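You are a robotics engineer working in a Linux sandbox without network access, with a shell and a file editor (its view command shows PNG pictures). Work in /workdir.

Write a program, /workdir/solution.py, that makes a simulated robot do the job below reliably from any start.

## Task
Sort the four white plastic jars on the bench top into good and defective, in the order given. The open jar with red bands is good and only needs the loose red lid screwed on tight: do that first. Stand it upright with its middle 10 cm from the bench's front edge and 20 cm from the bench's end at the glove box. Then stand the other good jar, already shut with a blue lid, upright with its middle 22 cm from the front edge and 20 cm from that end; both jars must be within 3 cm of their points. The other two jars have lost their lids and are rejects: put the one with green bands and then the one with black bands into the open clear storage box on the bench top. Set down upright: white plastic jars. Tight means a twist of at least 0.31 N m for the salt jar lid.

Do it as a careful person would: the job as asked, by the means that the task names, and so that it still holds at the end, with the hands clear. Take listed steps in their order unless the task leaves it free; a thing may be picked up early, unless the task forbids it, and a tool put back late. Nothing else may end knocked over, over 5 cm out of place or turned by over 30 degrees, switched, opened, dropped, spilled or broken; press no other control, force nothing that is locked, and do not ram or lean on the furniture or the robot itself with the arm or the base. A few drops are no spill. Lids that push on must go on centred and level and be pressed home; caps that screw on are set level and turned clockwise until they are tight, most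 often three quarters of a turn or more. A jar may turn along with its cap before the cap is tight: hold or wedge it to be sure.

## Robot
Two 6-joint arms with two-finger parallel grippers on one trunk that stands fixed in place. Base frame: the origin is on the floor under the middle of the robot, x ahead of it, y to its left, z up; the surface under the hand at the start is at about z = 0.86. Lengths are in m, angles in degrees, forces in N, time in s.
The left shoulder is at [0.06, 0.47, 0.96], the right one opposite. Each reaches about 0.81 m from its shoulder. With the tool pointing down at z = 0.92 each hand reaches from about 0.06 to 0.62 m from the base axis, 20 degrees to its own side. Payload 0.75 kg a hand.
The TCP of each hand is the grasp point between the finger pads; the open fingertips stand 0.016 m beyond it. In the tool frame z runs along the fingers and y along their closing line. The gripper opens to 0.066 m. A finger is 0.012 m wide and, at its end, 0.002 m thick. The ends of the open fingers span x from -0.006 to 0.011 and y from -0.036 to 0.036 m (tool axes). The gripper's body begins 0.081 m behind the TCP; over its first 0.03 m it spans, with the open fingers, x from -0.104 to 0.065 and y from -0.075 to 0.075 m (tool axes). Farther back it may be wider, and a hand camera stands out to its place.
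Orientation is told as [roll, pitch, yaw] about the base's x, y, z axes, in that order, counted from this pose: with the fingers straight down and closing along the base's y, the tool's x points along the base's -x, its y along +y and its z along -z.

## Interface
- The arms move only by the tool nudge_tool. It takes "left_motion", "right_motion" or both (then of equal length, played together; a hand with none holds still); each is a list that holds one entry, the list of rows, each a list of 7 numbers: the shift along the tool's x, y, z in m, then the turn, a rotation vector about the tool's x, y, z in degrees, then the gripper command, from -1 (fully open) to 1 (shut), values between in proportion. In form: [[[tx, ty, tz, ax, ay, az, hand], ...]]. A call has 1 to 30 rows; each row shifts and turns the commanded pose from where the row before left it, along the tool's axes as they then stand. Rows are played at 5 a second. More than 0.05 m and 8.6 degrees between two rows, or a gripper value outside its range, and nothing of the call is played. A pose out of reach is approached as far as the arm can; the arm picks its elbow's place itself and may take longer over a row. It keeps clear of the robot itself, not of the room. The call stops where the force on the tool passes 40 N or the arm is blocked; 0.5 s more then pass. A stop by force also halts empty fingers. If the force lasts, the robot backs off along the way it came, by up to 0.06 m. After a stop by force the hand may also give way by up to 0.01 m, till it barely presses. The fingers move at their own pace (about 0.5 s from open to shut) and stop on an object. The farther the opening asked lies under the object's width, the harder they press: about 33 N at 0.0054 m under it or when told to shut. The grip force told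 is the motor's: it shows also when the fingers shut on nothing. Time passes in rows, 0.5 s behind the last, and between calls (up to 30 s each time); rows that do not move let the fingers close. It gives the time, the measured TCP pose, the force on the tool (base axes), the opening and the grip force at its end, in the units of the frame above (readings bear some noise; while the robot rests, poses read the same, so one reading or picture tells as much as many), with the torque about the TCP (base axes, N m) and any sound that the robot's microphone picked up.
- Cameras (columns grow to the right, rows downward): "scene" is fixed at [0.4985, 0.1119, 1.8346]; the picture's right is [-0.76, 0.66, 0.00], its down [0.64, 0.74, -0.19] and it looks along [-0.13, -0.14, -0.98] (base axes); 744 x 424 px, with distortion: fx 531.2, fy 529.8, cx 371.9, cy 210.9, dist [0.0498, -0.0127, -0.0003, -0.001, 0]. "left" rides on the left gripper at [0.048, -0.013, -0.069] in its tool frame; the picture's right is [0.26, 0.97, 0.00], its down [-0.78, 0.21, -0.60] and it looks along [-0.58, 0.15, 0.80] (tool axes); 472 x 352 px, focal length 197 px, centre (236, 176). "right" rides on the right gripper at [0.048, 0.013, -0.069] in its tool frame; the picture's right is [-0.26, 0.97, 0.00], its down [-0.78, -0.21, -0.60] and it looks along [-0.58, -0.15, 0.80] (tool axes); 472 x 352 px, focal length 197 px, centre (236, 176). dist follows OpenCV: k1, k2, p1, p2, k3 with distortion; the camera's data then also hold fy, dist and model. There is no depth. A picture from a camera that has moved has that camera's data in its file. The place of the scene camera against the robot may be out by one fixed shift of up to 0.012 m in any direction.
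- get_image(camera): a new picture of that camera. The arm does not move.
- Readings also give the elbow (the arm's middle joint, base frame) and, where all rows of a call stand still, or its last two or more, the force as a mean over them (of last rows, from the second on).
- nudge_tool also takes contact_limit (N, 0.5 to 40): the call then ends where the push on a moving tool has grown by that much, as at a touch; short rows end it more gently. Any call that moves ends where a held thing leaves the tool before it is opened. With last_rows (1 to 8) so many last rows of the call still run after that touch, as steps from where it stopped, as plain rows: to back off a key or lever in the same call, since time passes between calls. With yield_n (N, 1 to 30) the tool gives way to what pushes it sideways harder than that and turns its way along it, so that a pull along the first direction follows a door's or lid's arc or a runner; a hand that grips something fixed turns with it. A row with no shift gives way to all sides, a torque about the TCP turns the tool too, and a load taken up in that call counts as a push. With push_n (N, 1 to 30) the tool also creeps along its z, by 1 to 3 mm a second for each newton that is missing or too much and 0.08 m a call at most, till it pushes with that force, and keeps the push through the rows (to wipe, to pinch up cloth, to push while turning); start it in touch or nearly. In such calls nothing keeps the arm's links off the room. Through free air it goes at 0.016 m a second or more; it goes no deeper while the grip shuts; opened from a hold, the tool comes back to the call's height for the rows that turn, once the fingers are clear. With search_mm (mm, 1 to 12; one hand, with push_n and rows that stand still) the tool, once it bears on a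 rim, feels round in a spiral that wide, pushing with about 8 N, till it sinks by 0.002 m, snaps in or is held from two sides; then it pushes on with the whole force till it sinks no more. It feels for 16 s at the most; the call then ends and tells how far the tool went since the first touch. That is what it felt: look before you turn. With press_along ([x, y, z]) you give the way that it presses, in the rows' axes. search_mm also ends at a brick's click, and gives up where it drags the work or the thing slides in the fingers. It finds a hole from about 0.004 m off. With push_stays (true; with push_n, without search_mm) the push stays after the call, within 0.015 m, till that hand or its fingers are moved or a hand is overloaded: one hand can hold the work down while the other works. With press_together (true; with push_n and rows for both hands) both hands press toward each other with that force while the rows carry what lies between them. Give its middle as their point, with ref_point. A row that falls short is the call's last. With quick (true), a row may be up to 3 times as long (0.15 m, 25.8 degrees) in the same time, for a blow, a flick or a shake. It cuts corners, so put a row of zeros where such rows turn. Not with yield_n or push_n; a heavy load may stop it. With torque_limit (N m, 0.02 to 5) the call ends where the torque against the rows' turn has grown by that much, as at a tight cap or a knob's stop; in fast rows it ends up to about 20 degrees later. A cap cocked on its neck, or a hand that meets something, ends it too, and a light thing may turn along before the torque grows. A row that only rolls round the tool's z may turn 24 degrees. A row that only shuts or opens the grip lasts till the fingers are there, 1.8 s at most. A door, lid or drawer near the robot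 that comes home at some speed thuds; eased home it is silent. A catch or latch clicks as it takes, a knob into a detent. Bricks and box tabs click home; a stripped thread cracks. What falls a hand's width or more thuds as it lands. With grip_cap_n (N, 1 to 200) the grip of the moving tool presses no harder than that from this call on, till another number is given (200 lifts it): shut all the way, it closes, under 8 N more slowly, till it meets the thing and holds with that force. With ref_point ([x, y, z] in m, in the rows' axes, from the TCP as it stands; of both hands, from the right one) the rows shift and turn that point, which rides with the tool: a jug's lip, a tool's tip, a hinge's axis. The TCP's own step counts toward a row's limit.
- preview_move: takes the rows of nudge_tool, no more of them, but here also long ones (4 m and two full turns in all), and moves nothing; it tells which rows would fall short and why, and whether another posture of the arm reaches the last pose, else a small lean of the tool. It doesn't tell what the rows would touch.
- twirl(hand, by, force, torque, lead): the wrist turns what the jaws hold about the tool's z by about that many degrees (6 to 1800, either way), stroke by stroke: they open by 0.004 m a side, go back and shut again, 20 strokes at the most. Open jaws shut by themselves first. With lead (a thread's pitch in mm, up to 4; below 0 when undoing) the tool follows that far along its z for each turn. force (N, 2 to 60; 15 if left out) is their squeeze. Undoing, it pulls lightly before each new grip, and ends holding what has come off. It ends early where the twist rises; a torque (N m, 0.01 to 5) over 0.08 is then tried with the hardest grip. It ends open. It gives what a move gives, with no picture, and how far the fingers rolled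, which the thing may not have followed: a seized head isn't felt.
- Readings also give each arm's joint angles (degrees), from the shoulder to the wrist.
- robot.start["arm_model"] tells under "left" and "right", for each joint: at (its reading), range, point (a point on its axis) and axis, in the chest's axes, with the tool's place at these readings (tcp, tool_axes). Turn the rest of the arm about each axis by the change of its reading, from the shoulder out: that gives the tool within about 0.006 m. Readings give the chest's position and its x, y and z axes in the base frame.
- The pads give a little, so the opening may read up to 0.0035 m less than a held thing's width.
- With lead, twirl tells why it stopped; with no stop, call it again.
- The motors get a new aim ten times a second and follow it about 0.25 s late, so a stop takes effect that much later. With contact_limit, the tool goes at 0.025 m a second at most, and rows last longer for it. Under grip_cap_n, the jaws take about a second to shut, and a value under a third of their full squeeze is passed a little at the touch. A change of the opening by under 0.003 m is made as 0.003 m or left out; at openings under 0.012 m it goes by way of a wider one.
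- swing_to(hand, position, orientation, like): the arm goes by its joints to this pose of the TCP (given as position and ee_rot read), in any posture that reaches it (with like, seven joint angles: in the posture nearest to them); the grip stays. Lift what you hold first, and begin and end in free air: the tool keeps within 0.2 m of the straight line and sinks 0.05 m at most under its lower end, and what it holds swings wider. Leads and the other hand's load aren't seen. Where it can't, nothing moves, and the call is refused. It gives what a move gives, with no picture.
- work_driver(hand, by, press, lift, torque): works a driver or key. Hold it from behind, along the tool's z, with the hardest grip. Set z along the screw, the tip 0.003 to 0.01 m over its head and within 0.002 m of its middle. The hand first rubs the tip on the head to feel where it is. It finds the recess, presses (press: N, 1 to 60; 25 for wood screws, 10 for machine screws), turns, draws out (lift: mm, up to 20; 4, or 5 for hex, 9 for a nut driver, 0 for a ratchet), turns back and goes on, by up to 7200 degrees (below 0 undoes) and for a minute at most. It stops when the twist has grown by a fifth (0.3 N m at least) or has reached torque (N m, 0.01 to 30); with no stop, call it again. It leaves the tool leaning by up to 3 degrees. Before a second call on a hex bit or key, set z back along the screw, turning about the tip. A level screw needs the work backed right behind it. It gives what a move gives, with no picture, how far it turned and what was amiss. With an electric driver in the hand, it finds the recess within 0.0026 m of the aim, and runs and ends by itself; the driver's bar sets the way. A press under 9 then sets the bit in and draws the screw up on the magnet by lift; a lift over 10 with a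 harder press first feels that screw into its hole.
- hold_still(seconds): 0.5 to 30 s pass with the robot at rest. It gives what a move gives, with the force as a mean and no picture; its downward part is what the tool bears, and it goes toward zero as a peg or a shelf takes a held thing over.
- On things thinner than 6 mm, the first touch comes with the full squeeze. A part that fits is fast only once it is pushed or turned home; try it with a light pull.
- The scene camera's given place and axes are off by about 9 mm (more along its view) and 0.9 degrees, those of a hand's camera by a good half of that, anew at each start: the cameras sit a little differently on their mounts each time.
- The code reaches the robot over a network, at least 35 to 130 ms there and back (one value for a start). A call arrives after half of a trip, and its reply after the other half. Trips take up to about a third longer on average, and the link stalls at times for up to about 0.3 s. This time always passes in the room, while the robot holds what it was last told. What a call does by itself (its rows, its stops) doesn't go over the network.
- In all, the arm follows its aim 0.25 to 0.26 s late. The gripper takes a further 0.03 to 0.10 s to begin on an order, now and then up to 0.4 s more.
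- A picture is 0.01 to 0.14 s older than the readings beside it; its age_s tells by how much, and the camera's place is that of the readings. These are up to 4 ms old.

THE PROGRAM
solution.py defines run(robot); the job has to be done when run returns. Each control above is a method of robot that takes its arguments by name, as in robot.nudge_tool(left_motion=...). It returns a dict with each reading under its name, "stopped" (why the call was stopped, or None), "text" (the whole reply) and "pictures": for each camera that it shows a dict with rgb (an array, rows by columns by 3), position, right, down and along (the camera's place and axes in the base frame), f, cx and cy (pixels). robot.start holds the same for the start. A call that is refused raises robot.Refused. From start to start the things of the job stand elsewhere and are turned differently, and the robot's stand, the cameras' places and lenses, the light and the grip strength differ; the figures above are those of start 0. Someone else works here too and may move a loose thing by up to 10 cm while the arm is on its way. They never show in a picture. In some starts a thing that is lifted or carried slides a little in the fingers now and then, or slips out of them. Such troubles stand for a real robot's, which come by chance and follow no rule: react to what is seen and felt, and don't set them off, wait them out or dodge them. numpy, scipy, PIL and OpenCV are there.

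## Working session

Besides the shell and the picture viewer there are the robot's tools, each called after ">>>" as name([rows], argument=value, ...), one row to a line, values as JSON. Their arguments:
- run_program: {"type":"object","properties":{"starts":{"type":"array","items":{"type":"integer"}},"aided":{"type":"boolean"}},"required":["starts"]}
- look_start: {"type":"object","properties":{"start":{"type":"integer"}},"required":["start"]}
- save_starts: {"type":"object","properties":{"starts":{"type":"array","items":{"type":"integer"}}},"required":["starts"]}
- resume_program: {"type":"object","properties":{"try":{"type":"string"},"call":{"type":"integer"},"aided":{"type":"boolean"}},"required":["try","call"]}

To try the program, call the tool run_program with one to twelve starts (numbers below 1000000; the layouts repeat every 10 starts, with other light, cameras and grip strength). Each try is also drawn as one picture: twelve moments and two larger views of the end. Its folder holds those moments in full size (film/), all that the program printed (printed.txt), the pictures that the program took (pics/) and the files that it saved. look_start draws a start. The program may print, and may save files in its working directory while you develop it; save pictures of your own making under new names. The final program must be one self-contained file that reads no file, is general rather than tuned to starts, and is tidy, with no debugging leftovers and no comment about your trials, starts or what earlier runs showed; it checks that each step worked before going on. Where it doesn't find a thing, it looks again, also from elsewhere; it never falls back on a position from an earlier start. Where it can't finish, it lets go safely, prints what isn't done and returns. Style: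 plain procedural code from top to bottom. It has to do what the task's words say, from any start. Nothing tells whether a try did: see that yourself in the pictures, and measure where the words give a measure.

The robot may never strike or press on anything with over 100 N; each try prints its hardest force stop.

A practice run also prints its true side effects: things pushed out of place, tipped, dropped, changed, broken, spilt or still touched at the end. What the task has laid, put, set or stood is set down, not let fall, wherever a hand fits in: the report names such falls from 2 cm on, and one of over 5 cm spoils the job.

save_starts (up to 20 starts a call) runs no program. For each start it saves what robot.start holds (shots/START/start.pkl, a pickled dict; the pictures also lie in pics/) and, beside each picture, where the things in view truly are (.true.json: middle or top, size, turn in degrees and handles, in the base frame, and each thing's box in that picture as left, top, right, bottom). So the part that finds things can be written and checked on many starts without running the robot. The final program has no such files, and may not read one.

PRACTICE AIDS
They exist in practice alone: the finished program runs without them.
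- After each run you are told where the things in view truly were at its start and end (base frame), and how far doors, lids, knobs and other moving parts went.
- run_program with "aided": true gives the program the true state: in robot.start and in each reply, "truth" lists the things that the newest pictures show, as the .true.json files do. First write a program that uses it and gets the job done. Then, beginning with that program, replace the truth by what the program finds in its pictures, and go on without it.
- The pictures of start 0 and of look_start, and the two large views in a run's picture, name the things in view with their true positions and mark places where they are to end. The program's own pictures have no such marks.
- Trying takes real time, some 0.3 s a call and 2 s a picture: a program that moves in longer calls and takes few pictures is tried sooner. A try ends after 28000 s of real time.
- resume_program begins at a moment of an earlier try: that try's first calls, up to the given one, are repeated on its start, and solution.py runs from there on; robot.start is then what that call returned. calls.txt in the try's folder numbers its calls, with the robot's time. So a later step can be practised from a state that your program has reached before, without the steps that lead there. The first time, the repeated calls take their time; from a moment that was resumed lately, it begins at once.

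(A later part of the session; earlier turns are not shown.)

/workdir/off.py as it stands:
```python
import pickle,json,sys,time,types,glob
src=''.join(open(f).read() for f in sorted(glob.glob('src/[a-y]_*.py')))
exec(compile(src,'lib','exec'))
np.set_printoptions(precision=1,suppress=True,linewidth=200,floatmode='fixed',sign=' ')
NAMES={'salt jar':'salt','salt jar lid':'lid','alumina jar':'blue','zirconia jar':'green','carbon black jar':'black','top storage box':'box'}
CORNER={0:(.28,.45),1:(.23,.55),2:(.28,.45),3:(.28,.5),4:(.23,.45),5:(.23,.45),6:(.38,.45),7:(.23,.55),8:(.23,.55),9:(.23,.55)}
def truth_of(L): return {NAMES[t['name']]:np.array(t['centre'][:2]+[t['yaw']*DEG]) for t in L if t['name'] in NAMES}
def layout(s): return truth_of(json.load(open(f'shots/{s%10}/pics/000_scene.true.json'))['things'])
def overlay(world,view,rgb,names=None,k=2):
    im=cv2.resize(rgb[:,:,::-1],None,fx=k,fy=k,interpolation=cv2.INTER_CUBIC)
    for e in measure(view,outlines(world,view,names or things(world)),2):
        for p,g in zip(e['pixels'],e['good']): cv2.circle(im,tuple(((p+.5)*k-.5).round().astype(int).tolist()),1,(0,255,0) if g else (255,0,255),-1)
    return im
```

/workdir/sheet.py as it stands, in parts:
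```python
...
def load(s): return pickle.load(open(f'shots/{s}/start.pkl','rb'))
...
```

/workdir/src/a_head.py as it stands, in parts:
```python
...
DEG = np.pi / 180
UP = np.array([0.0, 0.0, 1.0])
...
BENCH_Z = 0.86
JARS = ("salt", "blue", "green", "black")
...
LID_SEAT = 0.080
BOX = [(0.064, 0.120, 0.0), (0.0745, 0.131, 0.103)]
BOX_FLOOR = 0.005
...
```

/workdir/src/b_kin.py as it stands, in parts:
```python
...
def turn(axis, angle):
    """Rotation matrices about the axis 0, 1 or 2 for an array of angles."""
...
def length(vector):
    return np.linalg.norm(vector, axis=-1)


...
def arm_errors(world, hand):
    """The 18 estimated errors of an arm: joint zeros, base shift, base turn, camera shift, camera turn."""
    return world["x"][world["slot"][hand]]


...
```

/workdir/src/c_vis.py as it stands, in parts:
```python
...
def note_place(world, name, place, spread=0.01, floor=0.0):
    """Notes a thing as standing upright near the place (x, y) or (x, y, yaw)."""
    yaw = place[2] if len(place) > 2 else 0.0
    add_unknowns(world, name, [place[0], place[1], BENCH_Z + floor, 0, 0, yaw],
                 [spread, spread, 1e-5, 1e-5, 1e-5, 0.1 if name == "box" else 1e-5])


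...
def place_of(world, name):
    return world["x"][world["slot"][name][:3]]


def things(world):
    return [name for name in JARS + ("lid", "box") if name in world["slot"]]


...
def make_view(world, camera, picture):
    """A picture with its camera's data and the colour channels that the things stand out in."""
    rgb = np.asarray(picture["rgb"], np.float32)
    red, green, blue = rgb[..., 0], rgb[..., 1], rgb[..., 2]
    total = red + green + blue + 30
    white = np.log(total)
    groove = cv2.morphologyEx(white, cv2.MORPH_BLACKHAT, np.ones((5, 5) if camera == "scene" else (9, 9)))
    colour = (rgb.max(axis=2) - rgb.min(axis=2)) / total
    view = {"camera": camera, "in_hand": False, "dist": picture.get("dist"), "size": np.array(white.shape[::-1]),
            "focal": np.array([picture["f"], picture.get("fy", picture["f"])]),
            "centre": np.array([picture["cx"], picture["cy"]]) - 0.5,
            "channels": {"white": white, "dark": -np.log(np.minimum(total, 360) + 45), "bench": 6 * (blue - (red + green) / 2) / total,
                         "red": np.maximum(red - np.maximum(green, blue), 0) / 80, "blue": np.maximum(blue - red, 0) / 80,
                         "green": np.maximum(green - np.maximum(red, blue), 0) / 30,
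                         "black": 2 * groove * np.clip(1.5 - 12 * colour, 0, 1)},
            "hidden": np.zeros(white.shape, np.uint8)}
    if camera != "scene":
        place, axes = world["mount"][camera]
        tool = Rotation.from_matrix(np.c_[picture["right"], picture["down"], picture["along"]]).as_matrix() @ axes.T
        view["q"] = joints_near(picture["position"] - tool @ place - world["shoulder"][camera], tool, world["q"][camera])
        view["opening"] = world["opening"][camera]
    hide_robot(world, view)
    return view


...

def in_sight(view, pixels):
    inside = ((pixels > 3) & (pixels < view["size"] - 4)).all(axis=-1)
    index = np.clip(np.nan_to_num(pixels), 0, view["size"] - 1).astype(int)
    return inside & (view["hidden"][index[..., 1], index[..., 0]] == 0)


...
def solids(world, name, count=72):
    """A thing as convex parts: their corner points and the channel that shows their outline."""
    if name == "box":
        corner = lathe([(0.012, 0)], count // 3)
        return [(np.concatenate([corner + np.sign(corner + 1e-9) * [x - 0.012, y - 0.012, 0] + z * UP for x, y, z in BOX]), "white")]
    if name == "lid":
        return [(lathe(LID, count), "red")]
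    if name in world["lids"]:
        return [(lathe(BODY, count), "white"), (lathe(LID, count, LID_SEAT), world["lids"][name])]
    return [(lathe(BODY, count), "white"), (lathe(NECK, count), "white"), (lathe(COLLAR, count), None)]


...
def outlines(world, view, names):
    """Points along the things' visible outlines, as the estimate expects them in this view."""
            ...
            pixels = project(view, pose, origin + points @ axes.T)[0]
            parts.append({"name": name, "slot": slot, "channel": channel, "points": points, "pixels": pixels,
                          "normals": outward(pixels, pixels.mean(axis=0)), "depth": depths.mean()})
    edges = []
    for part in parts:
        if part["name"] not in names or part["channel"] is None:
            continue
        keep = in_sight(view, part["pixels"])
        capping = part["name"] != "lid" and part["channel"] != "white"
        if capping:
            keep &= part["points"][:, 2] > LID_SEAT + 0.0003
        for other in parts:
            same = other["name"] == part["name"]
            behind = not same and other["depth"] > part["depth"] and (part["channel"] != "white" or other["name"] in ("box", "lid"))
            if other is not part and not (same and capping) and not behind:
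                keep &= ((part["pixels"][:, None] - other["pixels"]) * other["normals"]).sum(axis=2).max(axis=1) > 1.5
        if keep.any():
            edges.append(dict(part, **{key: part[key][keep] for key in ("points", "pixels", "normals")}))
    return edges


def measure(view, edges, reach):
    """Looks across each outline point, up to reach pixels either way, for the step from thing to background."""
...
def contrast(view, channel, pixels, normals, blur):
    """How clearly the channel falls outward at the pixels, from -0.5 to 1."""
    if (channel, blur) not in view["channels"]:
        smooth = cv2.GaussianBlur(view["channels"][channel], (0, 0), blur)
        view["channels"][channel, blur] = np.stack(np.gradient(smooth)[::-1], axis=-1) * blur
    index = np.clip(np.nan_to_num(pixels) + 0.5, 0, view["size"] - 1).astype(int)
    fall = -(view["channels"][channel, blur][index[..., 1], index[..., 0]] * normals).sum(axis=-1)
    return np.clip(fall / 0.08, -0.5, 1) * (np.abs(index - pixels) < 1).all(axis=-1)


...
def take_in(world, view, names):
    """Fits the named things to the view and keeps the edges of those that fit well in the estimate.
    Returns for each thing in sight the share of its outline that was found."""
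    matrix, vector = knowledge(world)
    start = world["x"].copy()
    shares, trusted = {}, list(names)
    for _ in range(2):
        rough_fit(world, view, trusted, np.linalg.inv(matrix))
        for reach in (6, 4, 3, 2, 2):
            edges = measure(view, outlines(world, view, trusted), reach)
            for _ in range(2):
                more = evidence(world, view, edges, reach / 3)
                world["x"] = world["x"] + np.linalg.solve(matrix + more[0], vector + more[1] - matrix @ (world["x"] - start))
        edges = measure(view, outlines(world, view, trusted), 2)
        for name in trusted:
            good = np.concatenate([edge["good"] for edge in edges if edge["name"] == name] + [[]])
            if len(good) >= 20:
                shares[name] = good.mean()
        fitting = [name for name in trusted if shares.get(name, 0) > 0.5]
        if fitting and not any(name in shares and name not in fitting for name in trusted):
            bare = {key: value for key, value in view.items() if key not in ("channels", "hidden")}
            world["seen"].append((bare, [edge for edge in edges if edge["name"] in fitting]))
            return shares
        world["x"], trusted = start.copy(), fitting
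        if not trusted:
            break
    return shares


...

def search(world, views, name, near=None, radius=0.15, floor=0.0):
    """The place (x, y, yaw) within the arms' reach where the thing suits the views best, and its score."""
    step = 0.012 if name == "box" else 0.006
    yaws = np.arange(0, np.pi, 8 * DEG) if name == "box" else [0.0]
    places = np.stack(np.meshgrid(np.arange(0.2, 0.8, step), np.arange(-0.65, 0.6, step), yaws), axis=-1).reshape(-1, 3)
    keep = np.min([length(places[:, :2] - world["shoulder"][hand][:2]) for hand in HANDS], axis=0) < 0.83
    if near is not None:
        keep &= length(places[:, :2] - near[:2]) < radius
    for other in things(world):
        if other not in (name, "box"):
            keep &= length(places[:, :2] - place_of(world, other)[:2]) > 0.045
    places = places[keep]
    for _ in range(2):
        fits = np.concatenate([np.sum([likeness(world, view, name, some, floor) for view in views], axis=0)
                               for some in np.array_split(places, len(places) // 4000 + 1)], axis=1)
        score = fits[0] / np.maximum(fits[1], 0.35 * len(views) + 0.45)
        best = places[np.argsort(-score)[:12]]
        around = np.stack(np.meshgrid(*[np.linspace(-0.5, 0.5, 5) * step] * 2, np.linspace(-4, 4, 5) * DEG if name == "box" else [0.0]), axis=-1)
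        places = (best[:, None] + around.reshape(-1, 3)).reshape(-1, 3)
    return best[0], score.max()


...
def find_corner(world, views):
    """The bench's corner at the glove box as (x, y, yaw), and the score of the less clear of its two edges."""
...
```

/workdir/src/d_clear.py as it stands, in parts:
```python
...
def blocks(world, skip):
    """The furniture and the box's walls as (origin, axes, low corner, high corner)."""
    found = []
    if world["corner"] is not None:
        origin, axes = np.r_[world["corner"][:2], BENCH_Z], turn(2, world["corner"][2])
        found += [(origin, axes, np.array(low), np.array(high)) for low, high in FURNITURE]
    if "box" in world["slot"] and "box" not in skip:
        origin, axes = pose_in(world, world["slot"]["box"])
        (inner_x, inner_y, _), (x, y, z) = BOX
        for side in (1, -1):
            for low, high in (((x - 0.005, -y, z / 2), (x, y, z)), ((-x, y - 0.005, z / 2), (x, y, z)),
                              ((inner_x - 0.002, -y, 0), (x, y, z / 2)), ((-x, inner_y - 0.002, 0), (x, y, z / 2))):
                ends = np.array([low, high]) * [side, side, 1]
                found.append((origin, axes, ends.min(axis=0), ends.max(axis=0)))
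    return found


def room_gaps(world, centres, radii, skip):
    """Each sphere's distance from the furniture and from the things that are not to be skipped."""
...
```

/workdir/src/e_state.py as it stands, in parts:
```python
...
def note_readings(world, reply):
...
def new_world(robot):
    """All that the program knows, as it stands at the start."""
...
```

```bash
cd /workdir
cat > t3.py <<'E'
exec(open('off.py').read())
L=sorted(glob.glob('runs/00[78]_start*/log.pkl'),key=lambda f:int(f.split('start')[1].split('/')[0]))
if len(sys.argv)>1: L=[f for f in L if f.split('start')[1].split('/')[0] in sys.argv[1:]]
for f in L:
    s=int(f.split('start')[1].split('/')[0]); st,log=pickle.load(open(f,'rb')); w=new_world(types.SimpleNamespace(start=st)); T=layout(s); t0=time.time()
    views=[];done=set();rg=[]
    for c,r,p in log[:-1]:
        note_readings(w,r); v=make_view(w,c,p)
        if c=='scene':
            for n in('lid','blue','salt','green'): note_place(w,n,search(w,[v],n)[0])
        elif c not in done:
            done.add(c); sh=take_in(w,dict(v,in_hand=True),['fingers']); print('  fingers',c,sh,arm_errors(w,c)[12:15]*1e3,arm_errors(w,c)[15:]/DEG); v=make_view(w,c,p)
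        sh=take_in(w,v,things(w)); views.append(v); rg.append(p['rgb'])
        print('   ',c,{k:round(float(x),2) for k,x in sh.items()})
    c,cs=find_corner(w,views); out=[]
    for n in('black','box'):
        p,sc=search(w,views,n); note_place(w,n,p); out.append('%s %.2f %3.0f'%(n,sc,length(p[:2]-T[n][:2])*1e3))
    for v in views: print('   ',v['camera'],{k:round(float(x),2) for k,x in take_in(w,v,['black','box']).items()})
    print(s,out,'corner',(c[:2]-CORNER[s%10])*1e3,'%.1f %.2f'%(c[2]/DEG,cs),'err',np.array([(place_of(w,n)[:2]-T[n][:2])*1e3 for n in things(w)]).ravel(),'%.1fs'%(time.time()-t0))
    ims=[cv2.resize(overlay(w,v,r),(708,528),interpolation=cv2.INTER_AREA) for v,r in zip(views,rg)]; ims+=[ims[0]*0]*(-len(ims)%3)
    cv2.imwrite(f'tmp/sv{s}.png',np.vstack([np.hstack(ims[i:i+3]) for i in range(0,len(ims),3)]))
E
python3 t3.py 0 7
```

```text
    scene {'salt': 0.87, 'blue': 0.88, 'green': 0.82, 'lid': 1.0}
  fingers left {'fingers': np.float64(1.0)} [ 2.1 -2.4  2.4] [-0.1  0.1  0.0]
    left {'salt': 0.93, 'blue': 0.96, 'green': 0.96, 'lid': 1.0}
    left {'salt': 0.86, 'blue': 0.91, 'green': 0.96, 'lid': 0.9}
    left {'salt': 1.0, 'blue': 0.96, 'lid': 1.0}
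    left {'salt': 0.84, 'blue': 0.85, 'green': 1.0, 'lid': 1.0}
    left {'salt': 0.84, 'blue': 0.78}
  fingers right {'fingers': np.float64(0.8157894736842105)} [ 4.0 -4.5  0.2] [ 0.2  0.2  0.0]
    right {'blue': 0.96, 'green': 0.97, 'lid': 0.86}
    right {'salt': 0.95, 'blue': 0.93, 'lid': 1.0}
    right {'salt': 0.96, 'blue': 0.96, 'green': 0.91, 'lid': 1.0}
    right {'salt': 0.94, 'blue': 0.95, 'green': 0.98, 'lid': 1.0}
    scene {'black': 0.09, 'box': 0.43}
    left {'box': 1.0}
    left {'black': 0.86, 'box': 0.24}
    left {'black': 0.87}
    left {}
    left {}
    right {'black': 0.96, 'box': 0.63}
    right {'black': 0.9, 'box': 0.37}
    right {'black': 0.93, 'box': 0.53}
    right {'black': 0.96, 'box': 0.55}
0 ['black 0.89   8', 'box 0.58  16'] corner [11.9 -8.0] -0.5 0.60 err [ 8.0 -7.5  8.1 -8.9  6.6 -9.5  6.7 -8.4  7.2 -7.6 -3.3 -7.8] 37.8s
    scene {'salt': 0.95, 'blue': 0.92, 'green': 0.93, 'lid': 0.97}
  fingers left {'fingers': np.float64(0.9078947368421053)} [-0.9  3.4  0.4] [ 0.2 -0.1 -0.2]
    left {'salt': 0.96, 'blue': 0.96, 'green': 0.88, 'lid': 1.0}
    left {'salt': 0.9, 'blue': 0.97, 'green': 0.95, 'lid': 1.0}
    left {'salt': 0.93, 'blue': 0.98, 'green': 0.95, 'lid': 0.95}
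    left {'salt': 0.84, 'lid': 0.96}
  fingers right {'fingers': np.float64(0.7763157894736842)} [-1.9  5.6 -3.5] [-0.4  0.0  0.7]
    right {'blue': 0.96, 'green': 0.97}
    right {'salt': 0.98, 'blue': 0.92, 'green': 1.0, 'lid': 1.0}
    right {'salt': 1.0, 'green': 0.98, 'lid': 1.0}
    right {'salt': 0.85, 'blue': 0.97, 'green': 1.0}
    scene {'black': 0.82, 'box': 1.0}
    left {'box': 0.48}
    left {'black': 0.9, 'box': 0.52}
    left {'black': 0.83, 'box': 0.44}
    left {'black': 1.0}
    right {'black': 0.97, 'box': 0.74}
    right {'black': 0.95, 'box': 0.98}
    right {'black': 0.98, 'box': 0.36}
    right {'black': 0.93, 'box': 0.57}
7 ['black 0.94   5', 'box 0.73  10'] corner [ 0.8  2.0] -0.5 0.54 err [-1.9  1.0 -1.8 -1.6 -3.6 -1.4 -3.7  0.2 -3.1  1.3 -5.7 -0.3] 35.0s
```

View /workdir/tmp/sv7.png

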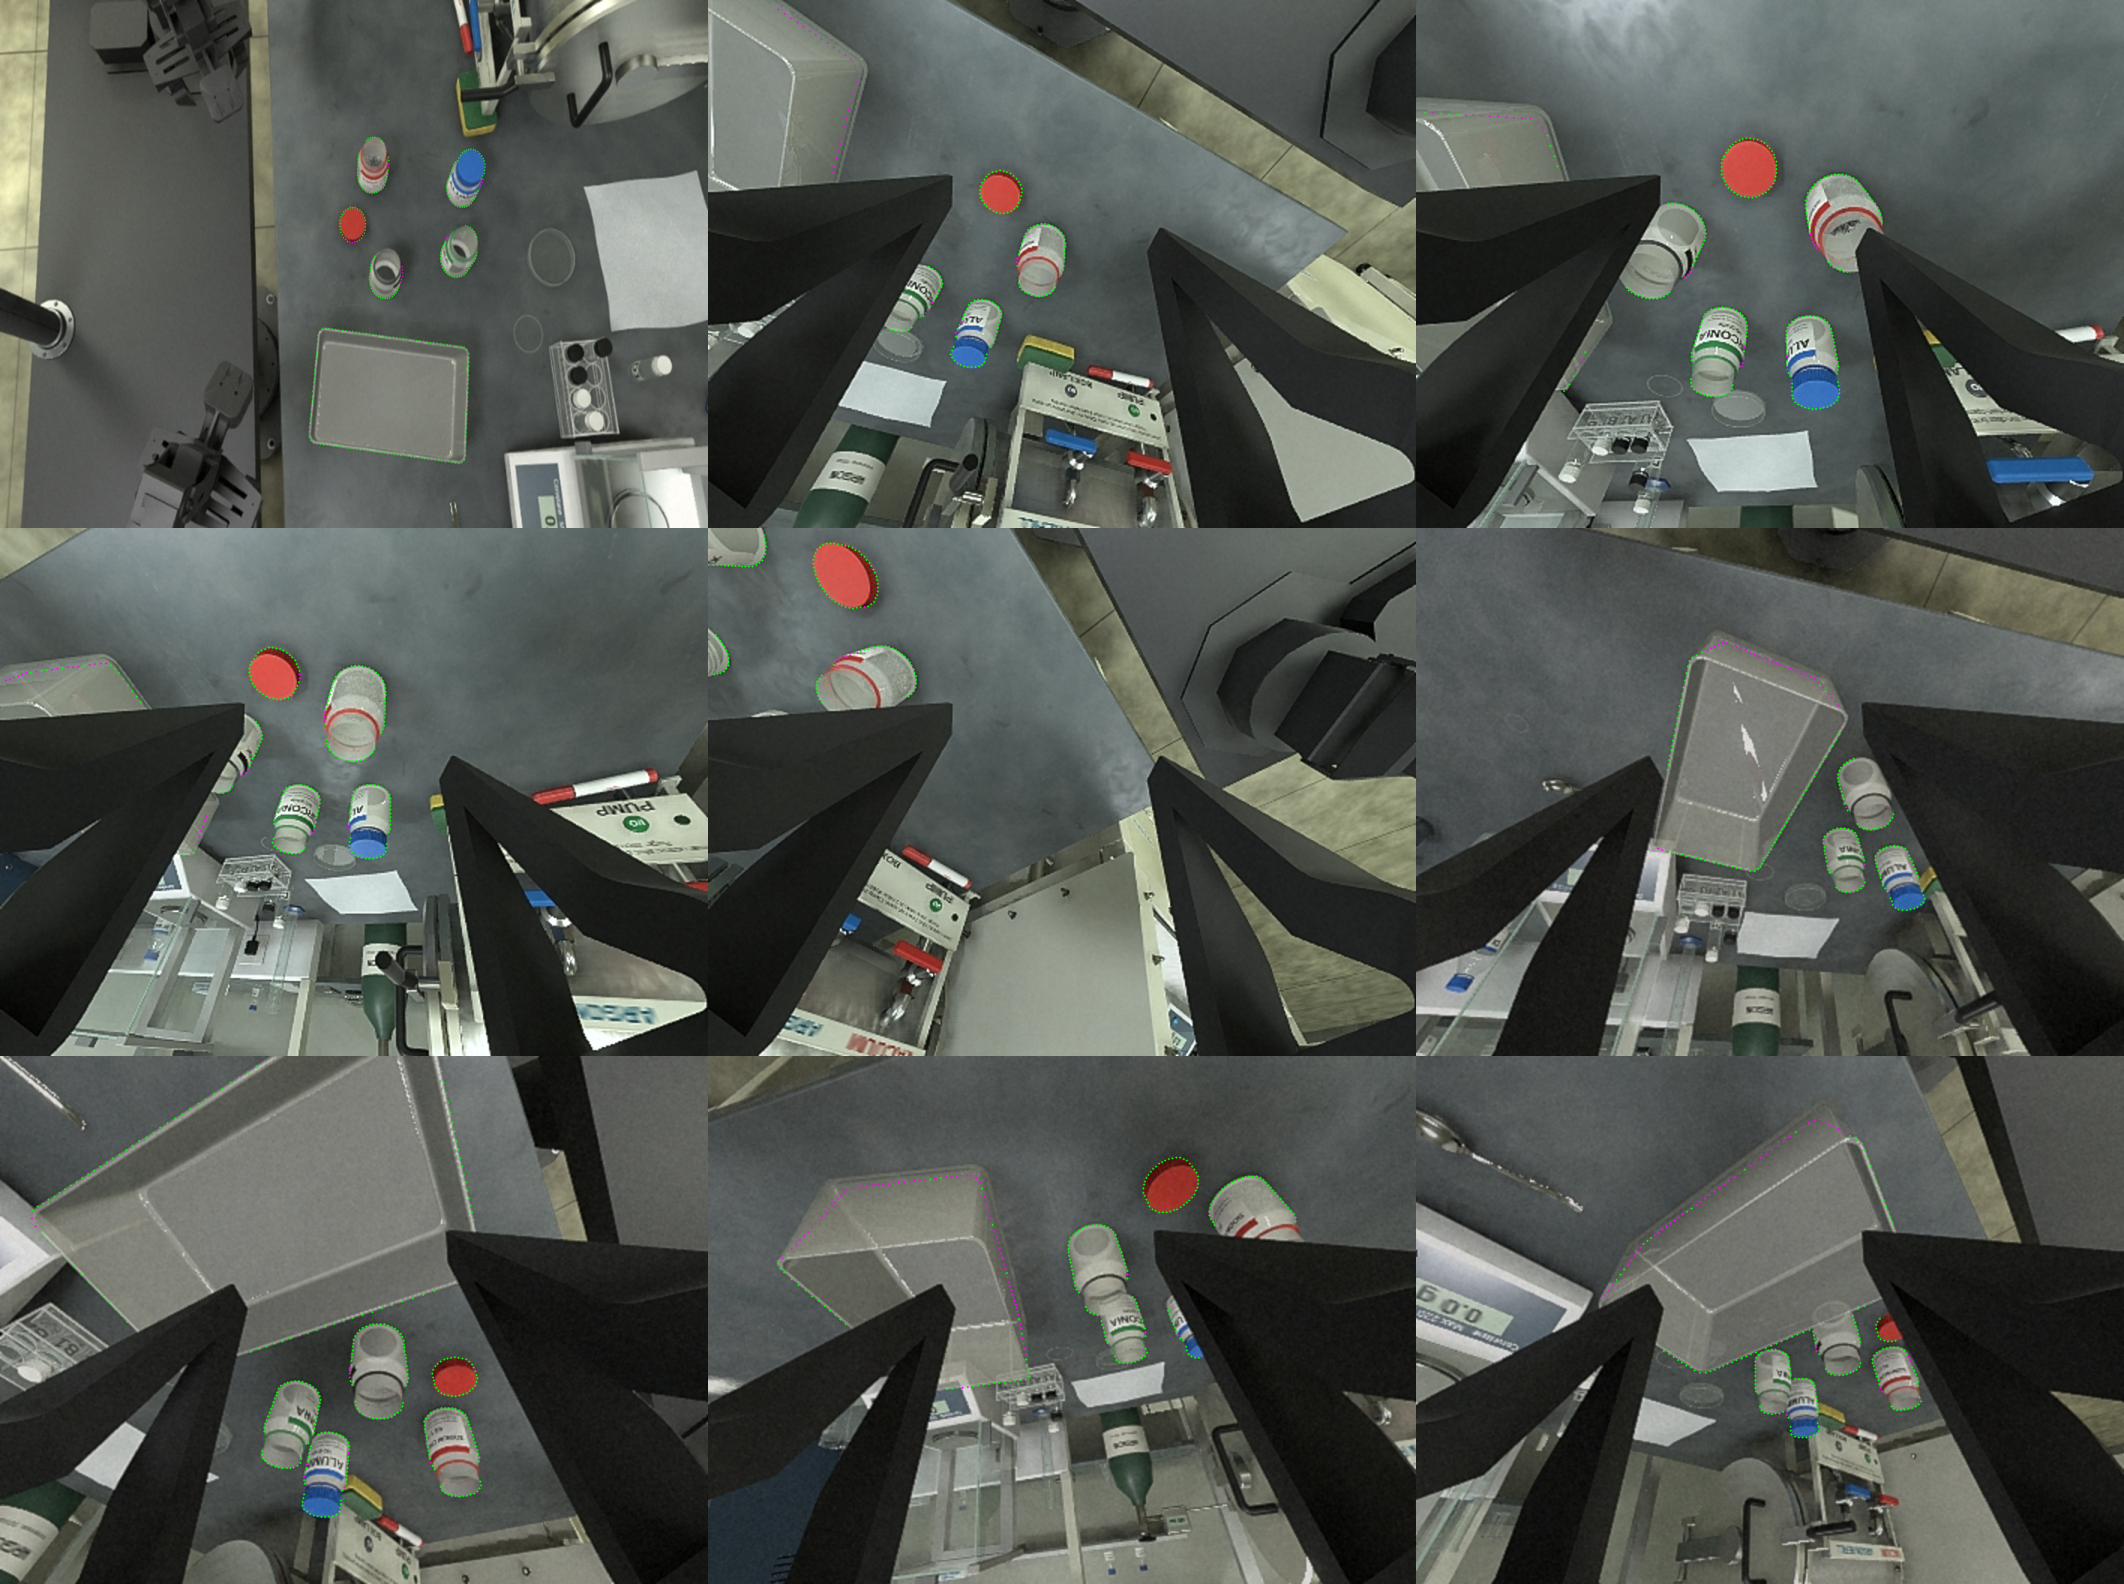

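```bash
cd /workdir && python3 -m cProfile -s cumtime t3.py 7 2>&1 | grep -v "^  " | head -5; python3 -m cProfile -s cumtime t3.py 7 2>&1 | grep -E "lib:|tottime" | head -24
```

```text
7 ['black 0.94   5', 'box 0.73  10'] corner [ 0.8  2.0] -0.5 0.54 err [-1.9  1.0 -1.8 -1.6 -3.6 -1.4 -3.7  0.2 -3.1  1.3 -5.7 -0.3] 37.1s


2276/1982    0.009    0.000    0.410    0.000 <frozen importlib._bootstrap>:1398(_handle_fromlist)
17699/16690    0.007    0.000    0.265    0.000 {built-in method builtins.hasattr}
   ncalls  tottime  percall  cumtime  percall filename:lineno(function)
        6    0.021    0.004   27.442    4.574 lib:496(search)
      370    4.720    0.013   27.386    0.074 lib:467(likeness)
      666    4.428    0.007   12.488    0.019 lib:400(contrast)
     1245    1.854    0.001    6.947    0.006 lib:307(in_sight)
       20    0.007    0.000    3.448    0.172 lib:436(take_in)
     6082    1.843    0.000    1.991    0.000 lib:187(project)
       22    0.080    0.004    1.813    0.082 lib:410(rough_fit)
        1    0.046    0.046    1.748    1.748 lib:532(find_corner)
        2    0.244    0.122    1.698    0.849 lib:518(edge_score)
      360    0.002    0.000    1.286    0.004 lib:430(<genexpr>)
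      163    0.289    0.002    1.199    0.007 lib:336(outlines)
     2053    0.003    0.000    0.632    0.000 lib:303(sample)
      403    0.034    0.000    0.543    0.001 lib:226(evidence)
     4223    0.007    0.000    0.503    0.000 lib:75(length)
      425    0.094    0.000    0.478    0.001 lib:200(linearise)
        1    0.000    0.000    0.426    0.426 lib:1(<module>)
     2677    0.070    0.000    0.242    0.000 lib:313(lathe)
       20    0.002    0.000    0.230    0.011 lib:244(knowledge)
       11    0.026    0.002    0.224    0.020 lib:255(make_view)
     1138    0.011    0.000    0.203    0.000 lib:318(solids)
      141    0.037    0.000    0.140    0.001 lib:382(measure)
      997    0.025    0.000    0.130    0.000 lib:175(camera_pose)
     1769    0.021    0.000    0.118    0.000 lib:330(outward)
```

```bash
cd /workdir && python3 - <<'E'
s=open('src/c_vis.py').read()
s=s.replace('''    inside = ((pixels > 3) & (pixels < view["size"] - 4)).all(axis=-1)
    index = np.clip(np.nan_to_num(pixels), 0, view["size"] - 1).astype(int)
    return inside & (view["hidden"][index[..., 1], index[..., 0]] == 0)
''','''    return view["hidden"].take(pixel_index(view, pixels)) == 0
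''')
s=s.replace('''def in_sight(view, pixels):''','''def pixel_index(view, pixels):
    columns, rows = (np.clip(pixels[..., k] + 0.5, 0, view["size"][k] - 1).astype(np.int32) for k in (0, 1))
    return rows * int(view["size"][0]) + columns


def in_sight(view, pixels):''')
s=s.replace('''"hidden": np.zeros(white.shape, np.uint8)}''','''"hidden": np.pad(np.zeros(np.array(white.shape) - 8, np.uint8), 4, constant_values=1)}''')
s=s.replace('''        view["channels"][channel, blur] = np.stack(np.gradient(smooth)[::-1], axis=-1) * blur
    index = np.clip(np.nan_to_num(pixels) + 0.5, 0, view["size"] - 1).astype(int)
    fall = -(view["channels"][channel, blur][index[..., 1], index[..., 0]] * normals).sum(axis=-1)
    return np.clip(fall / 0.08, -0.5, 1) * (np.abs(index - pixels) < 1).all(axis=-1)
''','''        view["channels"][channel, blur] = [np.pad(slope[1:-1, 1:-1], 1) * blur for slope in np.gradient(smooth)]
    down, right = (slope.take(pixel_index(view, pixels)) for slope in view["channels"][channel, blur])
    return np.clip((right * normals[..., 0] + down * normals[..., 1]) / -0.08, -0.5, 1)
''')
s=s.replace('''    if near is not None:
        keep &=''','''    if world["corner"] is not None:
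        depth, across = from_corner(world, places).T
        keep &= (depth > 0.01) & (depth < 0.45) & (across < 0) & ((depth < 0.39) | (across > -0.78))
    if near is not None:
        keep &=''')
s=s.replace('''def search(world''','''def from_corner(world, places):
    """The places counted from the bench's corner: away from the front edge, and toward the glove box."""
    return (places[..., :2] - world["corner"][:2]) @ turn(2, world["corner"][2])[:2, :2]


def search(world''')
s=s.replace('step = 0.012 if name == "box" else 0.006','step = 0.016 if name == "box" else 0.006').replace('np.arange(0, np.pi, 8 * DEG)','np.arange(0, np.pi, 10 * DEG)').replace('np.linspace(-4, 4, 5) * DEG','np.linspace(-5, 5, 5) * DEG')
open('src/c_vis.py','w').write(s)
s=open('t3.py').read()
s=s.replace("c,cs=find_corner(w,views); out=[]","c,cs=find_corner(w,views); w['corner']=c; out=[]")
s=s.replace("    print(s,out","    w2=dict(w); w2.pop('robot'); pickle.dump((w2,[{k:(x if k!='channels' else {'white':x['white']}) for k,x in v.items()} for v in views]),open(f'tmp/w{s}.pkl','wb'))\n    print(s,out")
open('t3.py','w').write(s)
E
python3 t3.py 7 1 9 | grep -v "^  "
cat > t4.py <<'E'
exec(open('off.py').read())
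D=[pickle.load(open(f'tmp/w{s}.pkl','rb'))+(s,) for s in (1,7,9)]
def sc(B):
    global BOX; BOX=B; t=[]
    for w,vs,s in D:
        T=layout(s); off=np.mean([place_of(w,n)[:2]-T[n][:2] for n in JARS],0)
        w['x'][w['slot']['box'][:2]]=T['box'][:2]+off; w['x'][w['slot']['box'][5]]=T['box'][2]
        for v in vs:
            for e in measure(v,outlines(w,v,['box']),8):
                d=((e['found']-e['pixels'])*e['normals']).sum(1)*e['depth']/v['focal'][0]*1e3
                t+=list(np.c_[e['points'][:,2],np.abs(e['points'][:,1])>B[0][1]-.005,d])
    t=np.array(t)
    for nm,m in (('bottom',t[:,0]<.002),('mid',(t[:,0]>.02)&(t[:,0]<.08)),('top',t[:,0]>.1)):
        print(nm,[(int((m&(t[:,1]==k)).sum()),np.percentile(t[m&(t[:,1]==k),2],[25,50,75])) for k in (0,1)])
sc([(0.064, 0.120, 0.0), (0.0745, 0.131, 0.103)]); sc([(0.072, 0.128, 0.0), (0.0745, 0.131, 0.103)])
E
python3 t4.py
```

```text
1 ['black 0.90   2', 'box 0.66   3'] corner [ 0.0  0.0] 0.0 0.54 err [-0.9  1.8 -0.4  1.8 -0.4  1.3 -0.5  1.4 -1.0  1.4  4.2 11.5] 9.3s
7 ['black 0.93   5', 'box 0.74   9'] corner [ 0.8  2.0] -0.5 0.53 err [-1.7  1.1 -1.6 -1.5 -3.4 -1.3 -3.5  0.3 -3.0  1.3 -5.6 -0.3] 9.0s
9 ['black 0.88   5', 'box 0.75   3'] corner [ 4.0 -2.0] 0.0 0.64 err [ 3.0  0.9  3.1  0.8  3.2  0.8  3.4  0.5  3.1  0.6  3.3  0.5] 9.1s
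bottom [(214, array([-4.8,  6.4,  8.2])), (185, array([  5.7,   8.0,  11.1]))]
mid [(12, array([-5.2,  1.8,  5.3])), (120, array([-1.4,  3.5,  7.0]))]
top [(638, array([-0.3,  0.3,  0.9])), (532, array([-0.8,  0.2,  1.4]))]
bottom [(297, array([-4.5, -0.1,  1.0])), (249, array([-0.6,  1.5,  5.4]))]
mid [(57, array([-8.1, -0.0,  3.1])), (83, array([-3.3, -0.9,  2.7]))]
top [(608, array([-0.4,  0.2,  0.9])), (431, array([-0.8,  0.2,  1.6]))]
```

```bash
cd /workdir && python3 - <<'E'
s=open('src/a_head.py').read()
s=s.replace("BOX = [(0.064, 0.120, 0.0), (0.0745, 0.131, 0.103)]","BOX = (0.0745, 0.131, 0.103)")
open('src/a_head.py','w').write(s)
s=open('src/c_vis.py').read()
s=s.replace('''        return [(np.concatenate([corner + np.sign(corner + 1e-9) * [x - 0.012, y - 0.012, 0] + z * UP for x, y, z in BOX]), "white")]''','''        rim = corner + np.sign(corner + 1e-9) * [BOX[0] - 0.012, BOX[1] - 0.012, 0]
        return [(np.r_[rim * 0.985, rim + BOX[2] * UP], "white")]''')
open('src/c_vis.py','w').write(s)
s=open('src/d_clear.py').read()
a=s.index("        (inner_x, inner_y, _)"); b=s.index("    return found")
s=s[:a]+'''        x, y, z = BOX
        for side in (1, -1):
            for low in ((x - 0.006, -y, 0), (-x, y - 0.006, 0)):
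                ends = np.array([low, BOX]) * [side, side, 1]
                found.append((origin, axes, ends.min(axis=0), ends.max(axis=0)))
'''+s[b:]
open('src/d_clear.py','w').write(s)
E
python3 t3.py > tmp/t3.txt; grep -v "^    " tmp/t3.txt; grep -E ": 0\.[0-5]" tmp/t3.txt | grep "^    " | head -40
```

```text
  fingers left {'fingers': np.float64(1.0)} [ 2.1 -2.4  2.4] [-0.1  0.1  0.0]
  fingers right {'fingers': np.float64(0.8157894736842105)} [ 4.0 -4.5  0.2] [ 0.2  0.2  0.0]
0 ['black 0.89   8', 'box 0.60  16'] corner [11.9 -8.0] -0.5 0.60 err [ 7.2 -7.4  7.4 -9.0  5.7 -9.7  5.8 -8.4  6.3 -7.6  3.9 -9.0] 7.9s
  fingers left {'fingers': np.float64(0.9736842105263158)} [-1.2  1.6  1.4] [-0.1 -0.2 -0.0]
  fingers right {'fingers': np.float64(0.8289473684210527)} [ 4.3 -7.5 -0.8] [-0.2  0.1  0.4]
1 ['black 0.90   2', 'box 0.66   6'] corner [ 0.0  0.0] 0.0 0.54 err [-0.1  3.0  0.4  3.1  0.5  2.5  0.4  2.5 -0.2  2.6  0.3  1.6] 9.3s
  fingers left {'fingers': np.float64(0.9473684210526315)} [-2.9  4.0  0.6] [-0.3 -0.4  0.2]
  fingers right {'fingers': np.float64(0.8289473684210527)} [ 5.0  1.1 -1.5] [ 0.0  0.1  0.0]
2 ['black 0.80  14', 'box 0.50 259'] corner [  1.6 -14.1] -1.0 0.85 err [ -7.4 -12.5  -7.3 -15.1  -9.3 -15.2  -9.6 -13.6  -8.7 -12.4 244.0 -86.0] 8.5s
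  fingers left {'fingers': np.float64(0.9605263157894737)} [ 4.1 -9.1  3.0] [ 0.3  0.1 -0.3]
  fingers right {'fingers': np.float64(0.75)} [ 4.0 -0.9 -5.2] [ 0.0  0.2  0.2]
3 ['black 0.86   7', 'box 0.49 692'] corner [ 14.4   2.0] -0.5 0.54 err [   9.9    6.0   10.4    5.5   10.0    5.3   10.0    5.7    9.5    5.7  262.5  613.6] 8.9s
  fingers left {'fingers': np.float64(1.0)} [ 4.1 -2.7 -3.2] [ 0.3  0.1 -0.5]
  fingers right {'fingers': np.float64(0.8421052631578947)} [ 0.5  5.8 -2.2] [-0.1 -0.1 -0.0]
4 ['black 0.80   8', 'box 0.43 290'] corner [-4.0 -8.0] 0.0 0.68 err [  -3.4   -5.7   -3.5   -6.6   -3.7   -6.4   -4.1   -6.2   -4.0   -5.9  269.4 -106.3] 9.2s
  fingers left {'fingers': np.float64(0.9342105263157895)} [ 0.5  3.4  0.1] [ 0.0 -0.0 -0.2]
  fingers right {'fingers': np.float64(0.8552631578947368)} [ 3.9 -0.1 -2.4] [ 0.2  0.0 -0.2]
6 ['black 0.58  10', 'box 0.65   9'] corner [-11.9  -0.0] 0.5 0.79 err [-6.8  3.8 -6.2  4.1 -5.5  3.2 -5.3  2.9 -6.4  3.0  0.6 -3.1] 8.9s
  fingers left {'fingers': np.float64(0.9078947368421053)} [-0.9  3.4  0.4] [ 0.2 -0.1 -0.2]
  fingers right {'fingers': np.float64(0.7763157894736842)} [-1.9  5.6 -3.5] [-0.4  0.0  0.7]
7 ['black 0.93   5', 'box 0.73   9'] corner [ 0.8  2.0] -0.5 0.53 err [-1.6  1.0 -1.5 -1.3 -3.2 -1.2 -3.3  0.4 -2.8  1.3 -5.5 -0.3] 8.4s
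  fingers left {'fingers': np.float64(0.9473684210526315)} [-0.7  3.1  8.7] [-0.0  0.2 -0.2]
  fingers right {'fingers': np.float64(0.8157894736842105)} [ 1.2 -1.4  2.3] [-0.0  0.1  0.2]
8 ['black 0.89  12', 'box 0.75  17'] corner [ 10.0   0.0] 0.0 0.61 err [ 12.3   1.1  13.5   1.2  13.2   0.4  12.2   0.1  11.9   0.6  12.0   8.0] 7.8s
  fingers left {'fingers': np.float64(0.9342105263157895)} [-2.0 -5.2  3.3] [ 0.1  0.1 -0.1]
  fingers right {'fingers': np.float64(0.8157894736842105)} [-1.0  2.2 -3.3] [-0.1 -0.1  0.2]
9 ['black 0.88   5', 'box 0.77   3'] corner [ 4.0 -2.0] 0.0 0.64 err [ 3.0  0.9  3.1  0.8  3.2  0.7  3.4  0.5  3.0  0.5  3.4  0.3] 8.7s
  fingers left {'fingers': np.float64(0.9736842105263158)} [-5.7  2.7  8.2] [ 0.3  0.1 -0.4]
  fingers right {'fingers': np.float64(0.8157894736842105)} [ 1.0 -3.6  0.4] [ 0.4  0.1 -0.5]
15 ['black 0.91  10', 'box 0.60  17'] corner [ 0.0  4.0] 0.5 0.68 err [  2.5   9.8   2.7  10.9   3.8  10.8   4.1   9.6   3.0   9.4   8.8  16.5] 9.6s
  fingers left {'fingers': np.float64(0.9210526315789473)} [ 2.3  1.8 -5.5] [ 0.1 -0.1 -0.0]
  fingers right {'fingers': np.float64(0.8289473684210527)} [-0.4 -5.9  5.1] [-0.1  0.1  0.4]
16 ['black 0.66   5', 'box 0.74   9'] corner [-4.0 -4.0] 0.0 0.84 err [-1.9 -1.3 -1.6 -2.4 -2.3 -3.4 -2.3 -2.2 -2.4 -1.9 -2.1 -4.4] 8.9s
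    scene {'black': 0.09, 'box': 0.4}
    scene {'black': 0.03, 'box': 0.05}
    left {'black': 1.0, 'box': 0.38}
    left {'black': 0.87, 'box': 0.27}
    left {'black': 0.85, 'box': 0.35}
    right {'black': 0.93, 'box': 0.41}
    right {'black': 0.88, 'box': 0.09}
    right {'black': 0.93, 'box': 0.31}
    scene {'black': 1.0, 'box': 0.52}
    left {'black': 0.89, 'box': 0.14}
    left {'box': 0.14}
    left {'black': 0.84, 'box': 0.2}
    left {'box': 0.15}
    left {'box': 0.31}
    right {'black': 0.91, 'box': 0.23}
    right {'black': 0.87, 'box': 0.13}
    right {'black': 0.91, 'box': 0.14}
    scene {'black': 0.9, 'box': 0.19}
    left {'black': 0.73, 'box': 0.3}
    left {'black': 0.79, 'box': 0.31}
    right {'black': 0.83, 'box': 0.1}
    right {'black': 0.56}
    right {'black': 0.93, 'box': 0.46}
    scene {'black': 0.26, 'box': 0.44}
    right {'black': 0.94, 'box': 0.55}
    left {'black': 0.91, 'box': 0.59}
    right {'black': 0.96, 'box': 0.5}
    right {'black': 0.94, 'box': 0.46}
    left {'black': 0.88, 'box': 0.29}
    left {'box': 0.26}
    right {'black': 0.93, 'box': 0.52}
```

```bash
cd /workdir && python3 - <<'E'
import cv2,numpy as np
a=[cv2.imread(f'tmp/sv{s}.png') for s in (2,3,4)]
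def cell(im,k): return im[(k//3)*528:(k//3+1)*528,(k%3)*708:(k%3+1)*708]
rows=[np.hstack([cell(im,k) for k in ks]) for im,ks in zip(a,((0,5,6),(0,6,7),(0,6,7)))]
cv2.imwrite('tmp/a.png',cv2.resize(np.vstack(rows),None,fx=.7,fy=.7,interpolation=cv2.INTER_AREA))
E
```

```text
(no output)
```

View /workdir/tmp/a.png

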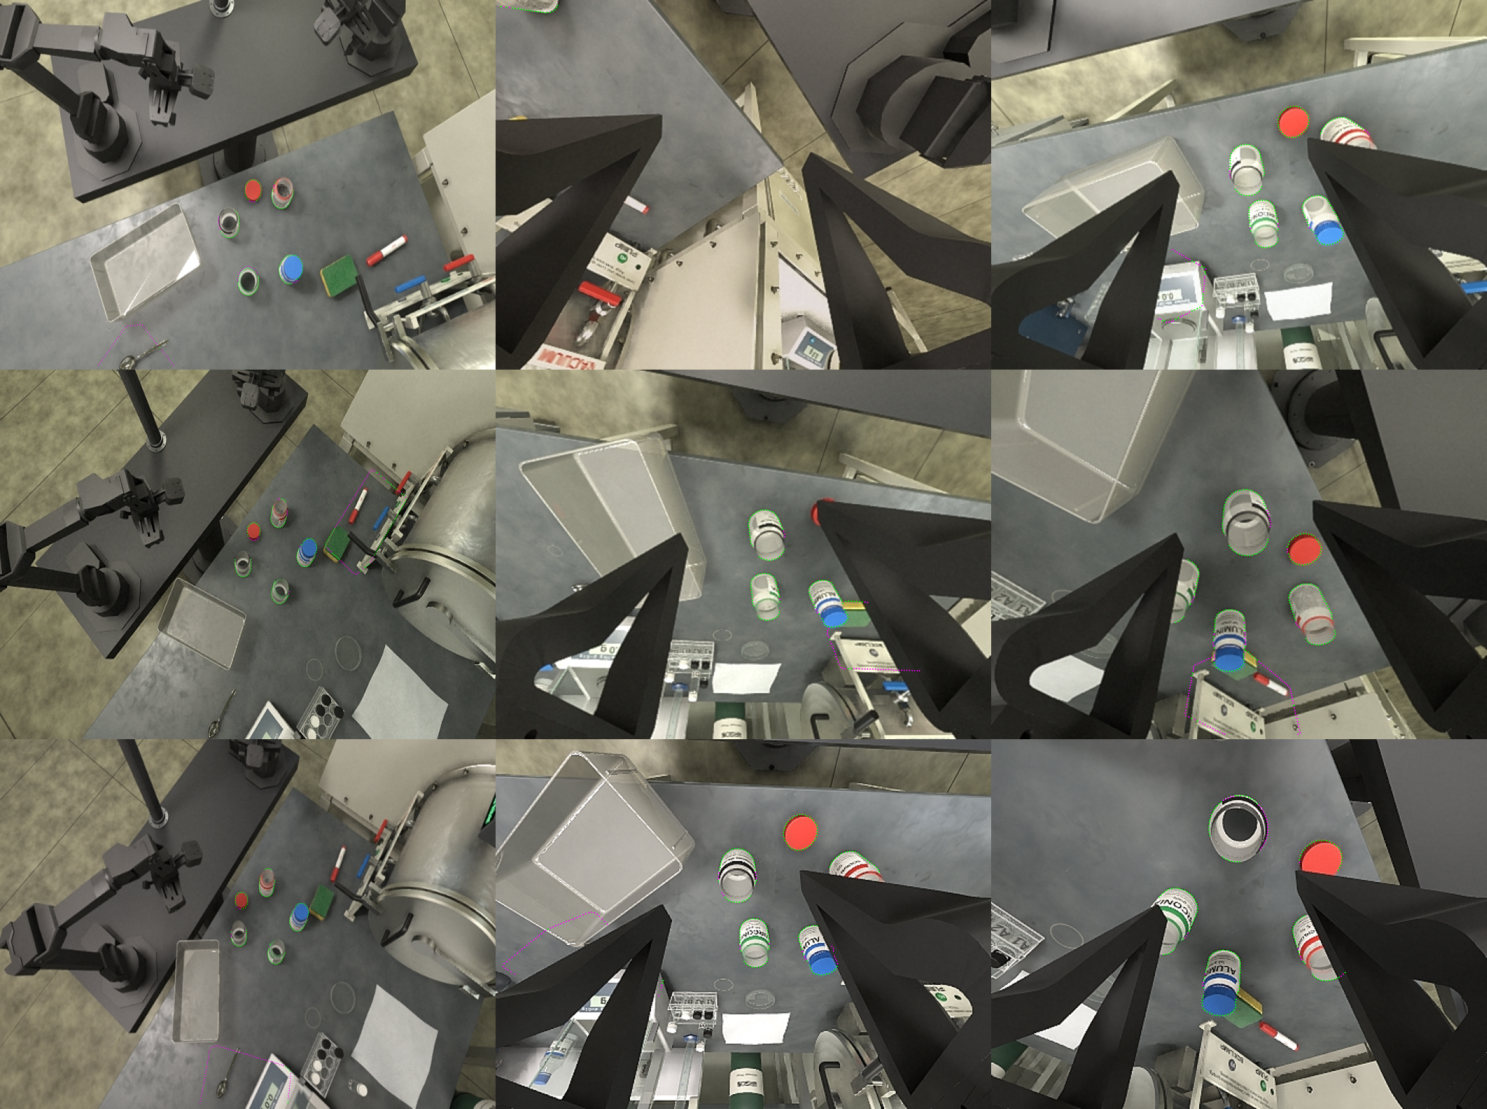

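```bash
cd /workdir && python3 - <<'E'
s=open('src/c_vis.py').read()
s=s.replace('''    view = {"camera": camera,''','''    cool = 6 * (blue - (red + green) / 2) / total
    view = {"camera": camera,''')
s=s.replace('''"bench": 6 * (blue - (red + green) / 2) / total,''','''"bench": cool, "box": 0.6 * white - 1.2 * cool,''')
s=s.replace('''rim + BOX[2] * UP], "white")]''','''rim + BOX[2] * UP], "box")]''')
s=s.replace('''        capping = part["name"] != "lid" and part["channel"] != "white"''','''        capping = part["name"] in JARS and part["channel"] != "white"''')
s=s.replace('''(part["channel"] != "white" or other["name"] in ("box", "lid"))''','''(part["channel"] in ("red", "blue") or other["name"] in ("box", "lid"))''')
s=s.replace('''        keep &= (depth > 0.01) & (depth < 0.45) & (across < 0) & ((depth < 0.39) | (across > -0.78))
''','''        keep &= (depth > 0.01) & (depth < 0.5) & (across < 0)
''')
a=s.index('    for other in things(world):\n        if other not in (name, "box")'); b=s.index('    for _ in range(2):\n        fits')
s=s[:a]+'''    places = places[keep]
    inner = np.array([(x, y, 0) for x in (-0.05, 0, 0.05) for y in (-0.1, -0.05, 0, 0.05, 0.1)] if name == "box" else [(0, 0, 0)])
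    inner = np.c_[places[:, :2], np.full(len(places), BENCH_Z + 0.01)][:, None] + inner @ np.swapaxes(turn(2, places[:, 2]), 1, 2)
    places = places[room_gaps(world, inner, 0.012, (name,)).min(axis=1) > 0]
'''+s[b:]
open('src/c_vis.py','w').write(s)
E
python3 t3.py > tmp/t3.txt; grep -v "^  " tmp/t3.txt; grep -E ": 0\.[0-5]|^[0-9]" tmp/t3.txt | cut -c1-50| head -40
```

```text
0 ['black 0.89   8', 'box 0.79  10'] corner [11.9 -8.0] -0.5 0.60 err [ 6.7 -7.1  7.0 -8.7  5.2 -9.4  5.2 -8.1  5.9 -7.2  3.1 -8.3] 7.8s
1 ['black 0.90   2', 'box 0.78   3'] corner [ 0.0  0.0] 0.0 0.54 err [-0.5  3.0 -0.0  3.0 -0.0  2.4 -0.1  2.5 -0.6  2.6 -0.3  1.7] 10.1s
2 ['black 0.80  14', 'box 0.69  18'] corner [  1.6 -14.1] -1.0 0.85 err [ -6.5 -11.8  -6.2 -14.1  -8.0 -14.3  -8.6 -12.8  -7.7 -11.7 -19.4 -17.8] 8.0s
3 ['black 0.86   7', 'box 0.52   8'] corner [ 14.4   2.0] -0.5 0.54 err [ 8.2  3.7  8.5  2.9  7.9  2.8  7.9  3.4  7.7  3.5  6.1  1.8] 7.5s
4 ['black 0.80   8', 'box 0.51   3'] corner [-4.0 -8.0] 0.0 0.68 err [-3.2 -5.7 -3.3 -6.7 -3.6 -6.4 -3.9 -6.2 -3.9 -5.8 -4.4 -6.8] 8.3s
6 ['black 0.58  10', 'box 0.76   6'] corner [-11.9  -0.0] 0.5 0.79 err [-6.6  4.0 -6.3  4.3 -5.8  3.6 -5.3  3.3 -6.2  3.2 -3.1  1.0] 8.2s
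7 ['black 0.93   5', 'box 0.88   8'] corner [ 0.8  2.0] -0.5 0.53 err [-1.6  1.4 -1.5 -0.9 -3.2 -0.7 -3.3  0.8 -2.7  1.6 -5.6  0.2] 8.0s
8 ['black 0.89  12', 'box 0.88   9'] corner [ 10.0   0.0] 0.0 0.61 err [ 11.4   2.0  12.3   1.9  11.9   1.2  11.2   1.0  11.0   1.5  10.7   0.3] 7.3s
9 ['black 0.88   5', 'box 0.85   3'] corner [ 4.0 -2.0] 0.0 0.64 err [ 3.0  0.8  3.0  0.7  3.2  0.7  3.4  0.5  3.0  0.5  3.3  0.3] 8.9s
15 ['black 0.91  10', 'box 0.68  14'] corner [ 0.0  4.0] 0.5 0.68 err [  2.5  10.1   2.5  11.1   3.5  11.2   4.1  10.0   3.1   9.7   5.6   9.4] 9.2s
16 ['black 0.66   5', 'box 0.83   8'] corner [-4.0 -4.0] 0.0 0.84 err [-2.3 -1.5 -1.9 -2.7 -2.7 -3.8 -2.7 -2.4 -2.8 -2.1 -2.3 -4.4] 10.8s
0 ['black 0.89   8', 'box 0.79  10'] corner [11.9 
1 ['black 0.90   2', 'box 0.78   3'] corner [ 0.0 
    scene {'black': 0.6, 'box': 0.51}
    left {'black': 0.87, 'box': 0.44}
    left {'black': 0.85, 'box': 0.39}
    right {'black': 0.93, 'box': 0.3}
    right {'black': 0.93, 'box': 0.0}
2 ['black 0.80  14', 'box 0.69  18'] corner [  1.6
    left {'box': 0.05}
3 ['black 0.86   7', 'box 0.52   8'] corner [ 14.4
    left {'box': 0.58}
    left {'black': 0.73, 'box': 0.56}
    right {'black': 0.53}
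4 ['black 0.80   8', 'box 0.51   3'] corner [-4.0 
    scene {'black': 0.26, 'box': 0.4}
6 ['black 0.58  10', 'box 0.76   6'] corner [-11.9
    left {'black': 0.91, 'box': 0.59}
7 ['black 0.93   5', 'box 0.88   8'] corner [ 0.8 
8 ['black 0.89  12', 'box 0.88   9'] corner [ 10.0
9 ['black 0.88   5', 'box 0.85   3'] corner [ 4.0 
15 ['black 0.91  10', 'box 0.68  14'] corner [ 0.0
16 ['black 0.66   5', 'box 0.83   8'] corner [-4.0
```

```bash
cd /workdir && python3 - <<'E'
import cv2,numpy as np
a=[cv2.imread(f'tmp/sv{s}.png') for s in (2,6,4)]
def cell(im,k): return im[(k//3)*528:(k//3+1)*528,(k%3)*708:(k%3+1)*708]
cv2.imwrite('tmp/a.png',np.vstack([np.hstack([cell(a[0],0),cell(a[1],0)]),np.hstack([cell(a[1],7),cell(a[2],7)])]))
E
```

```text
(no output)
```

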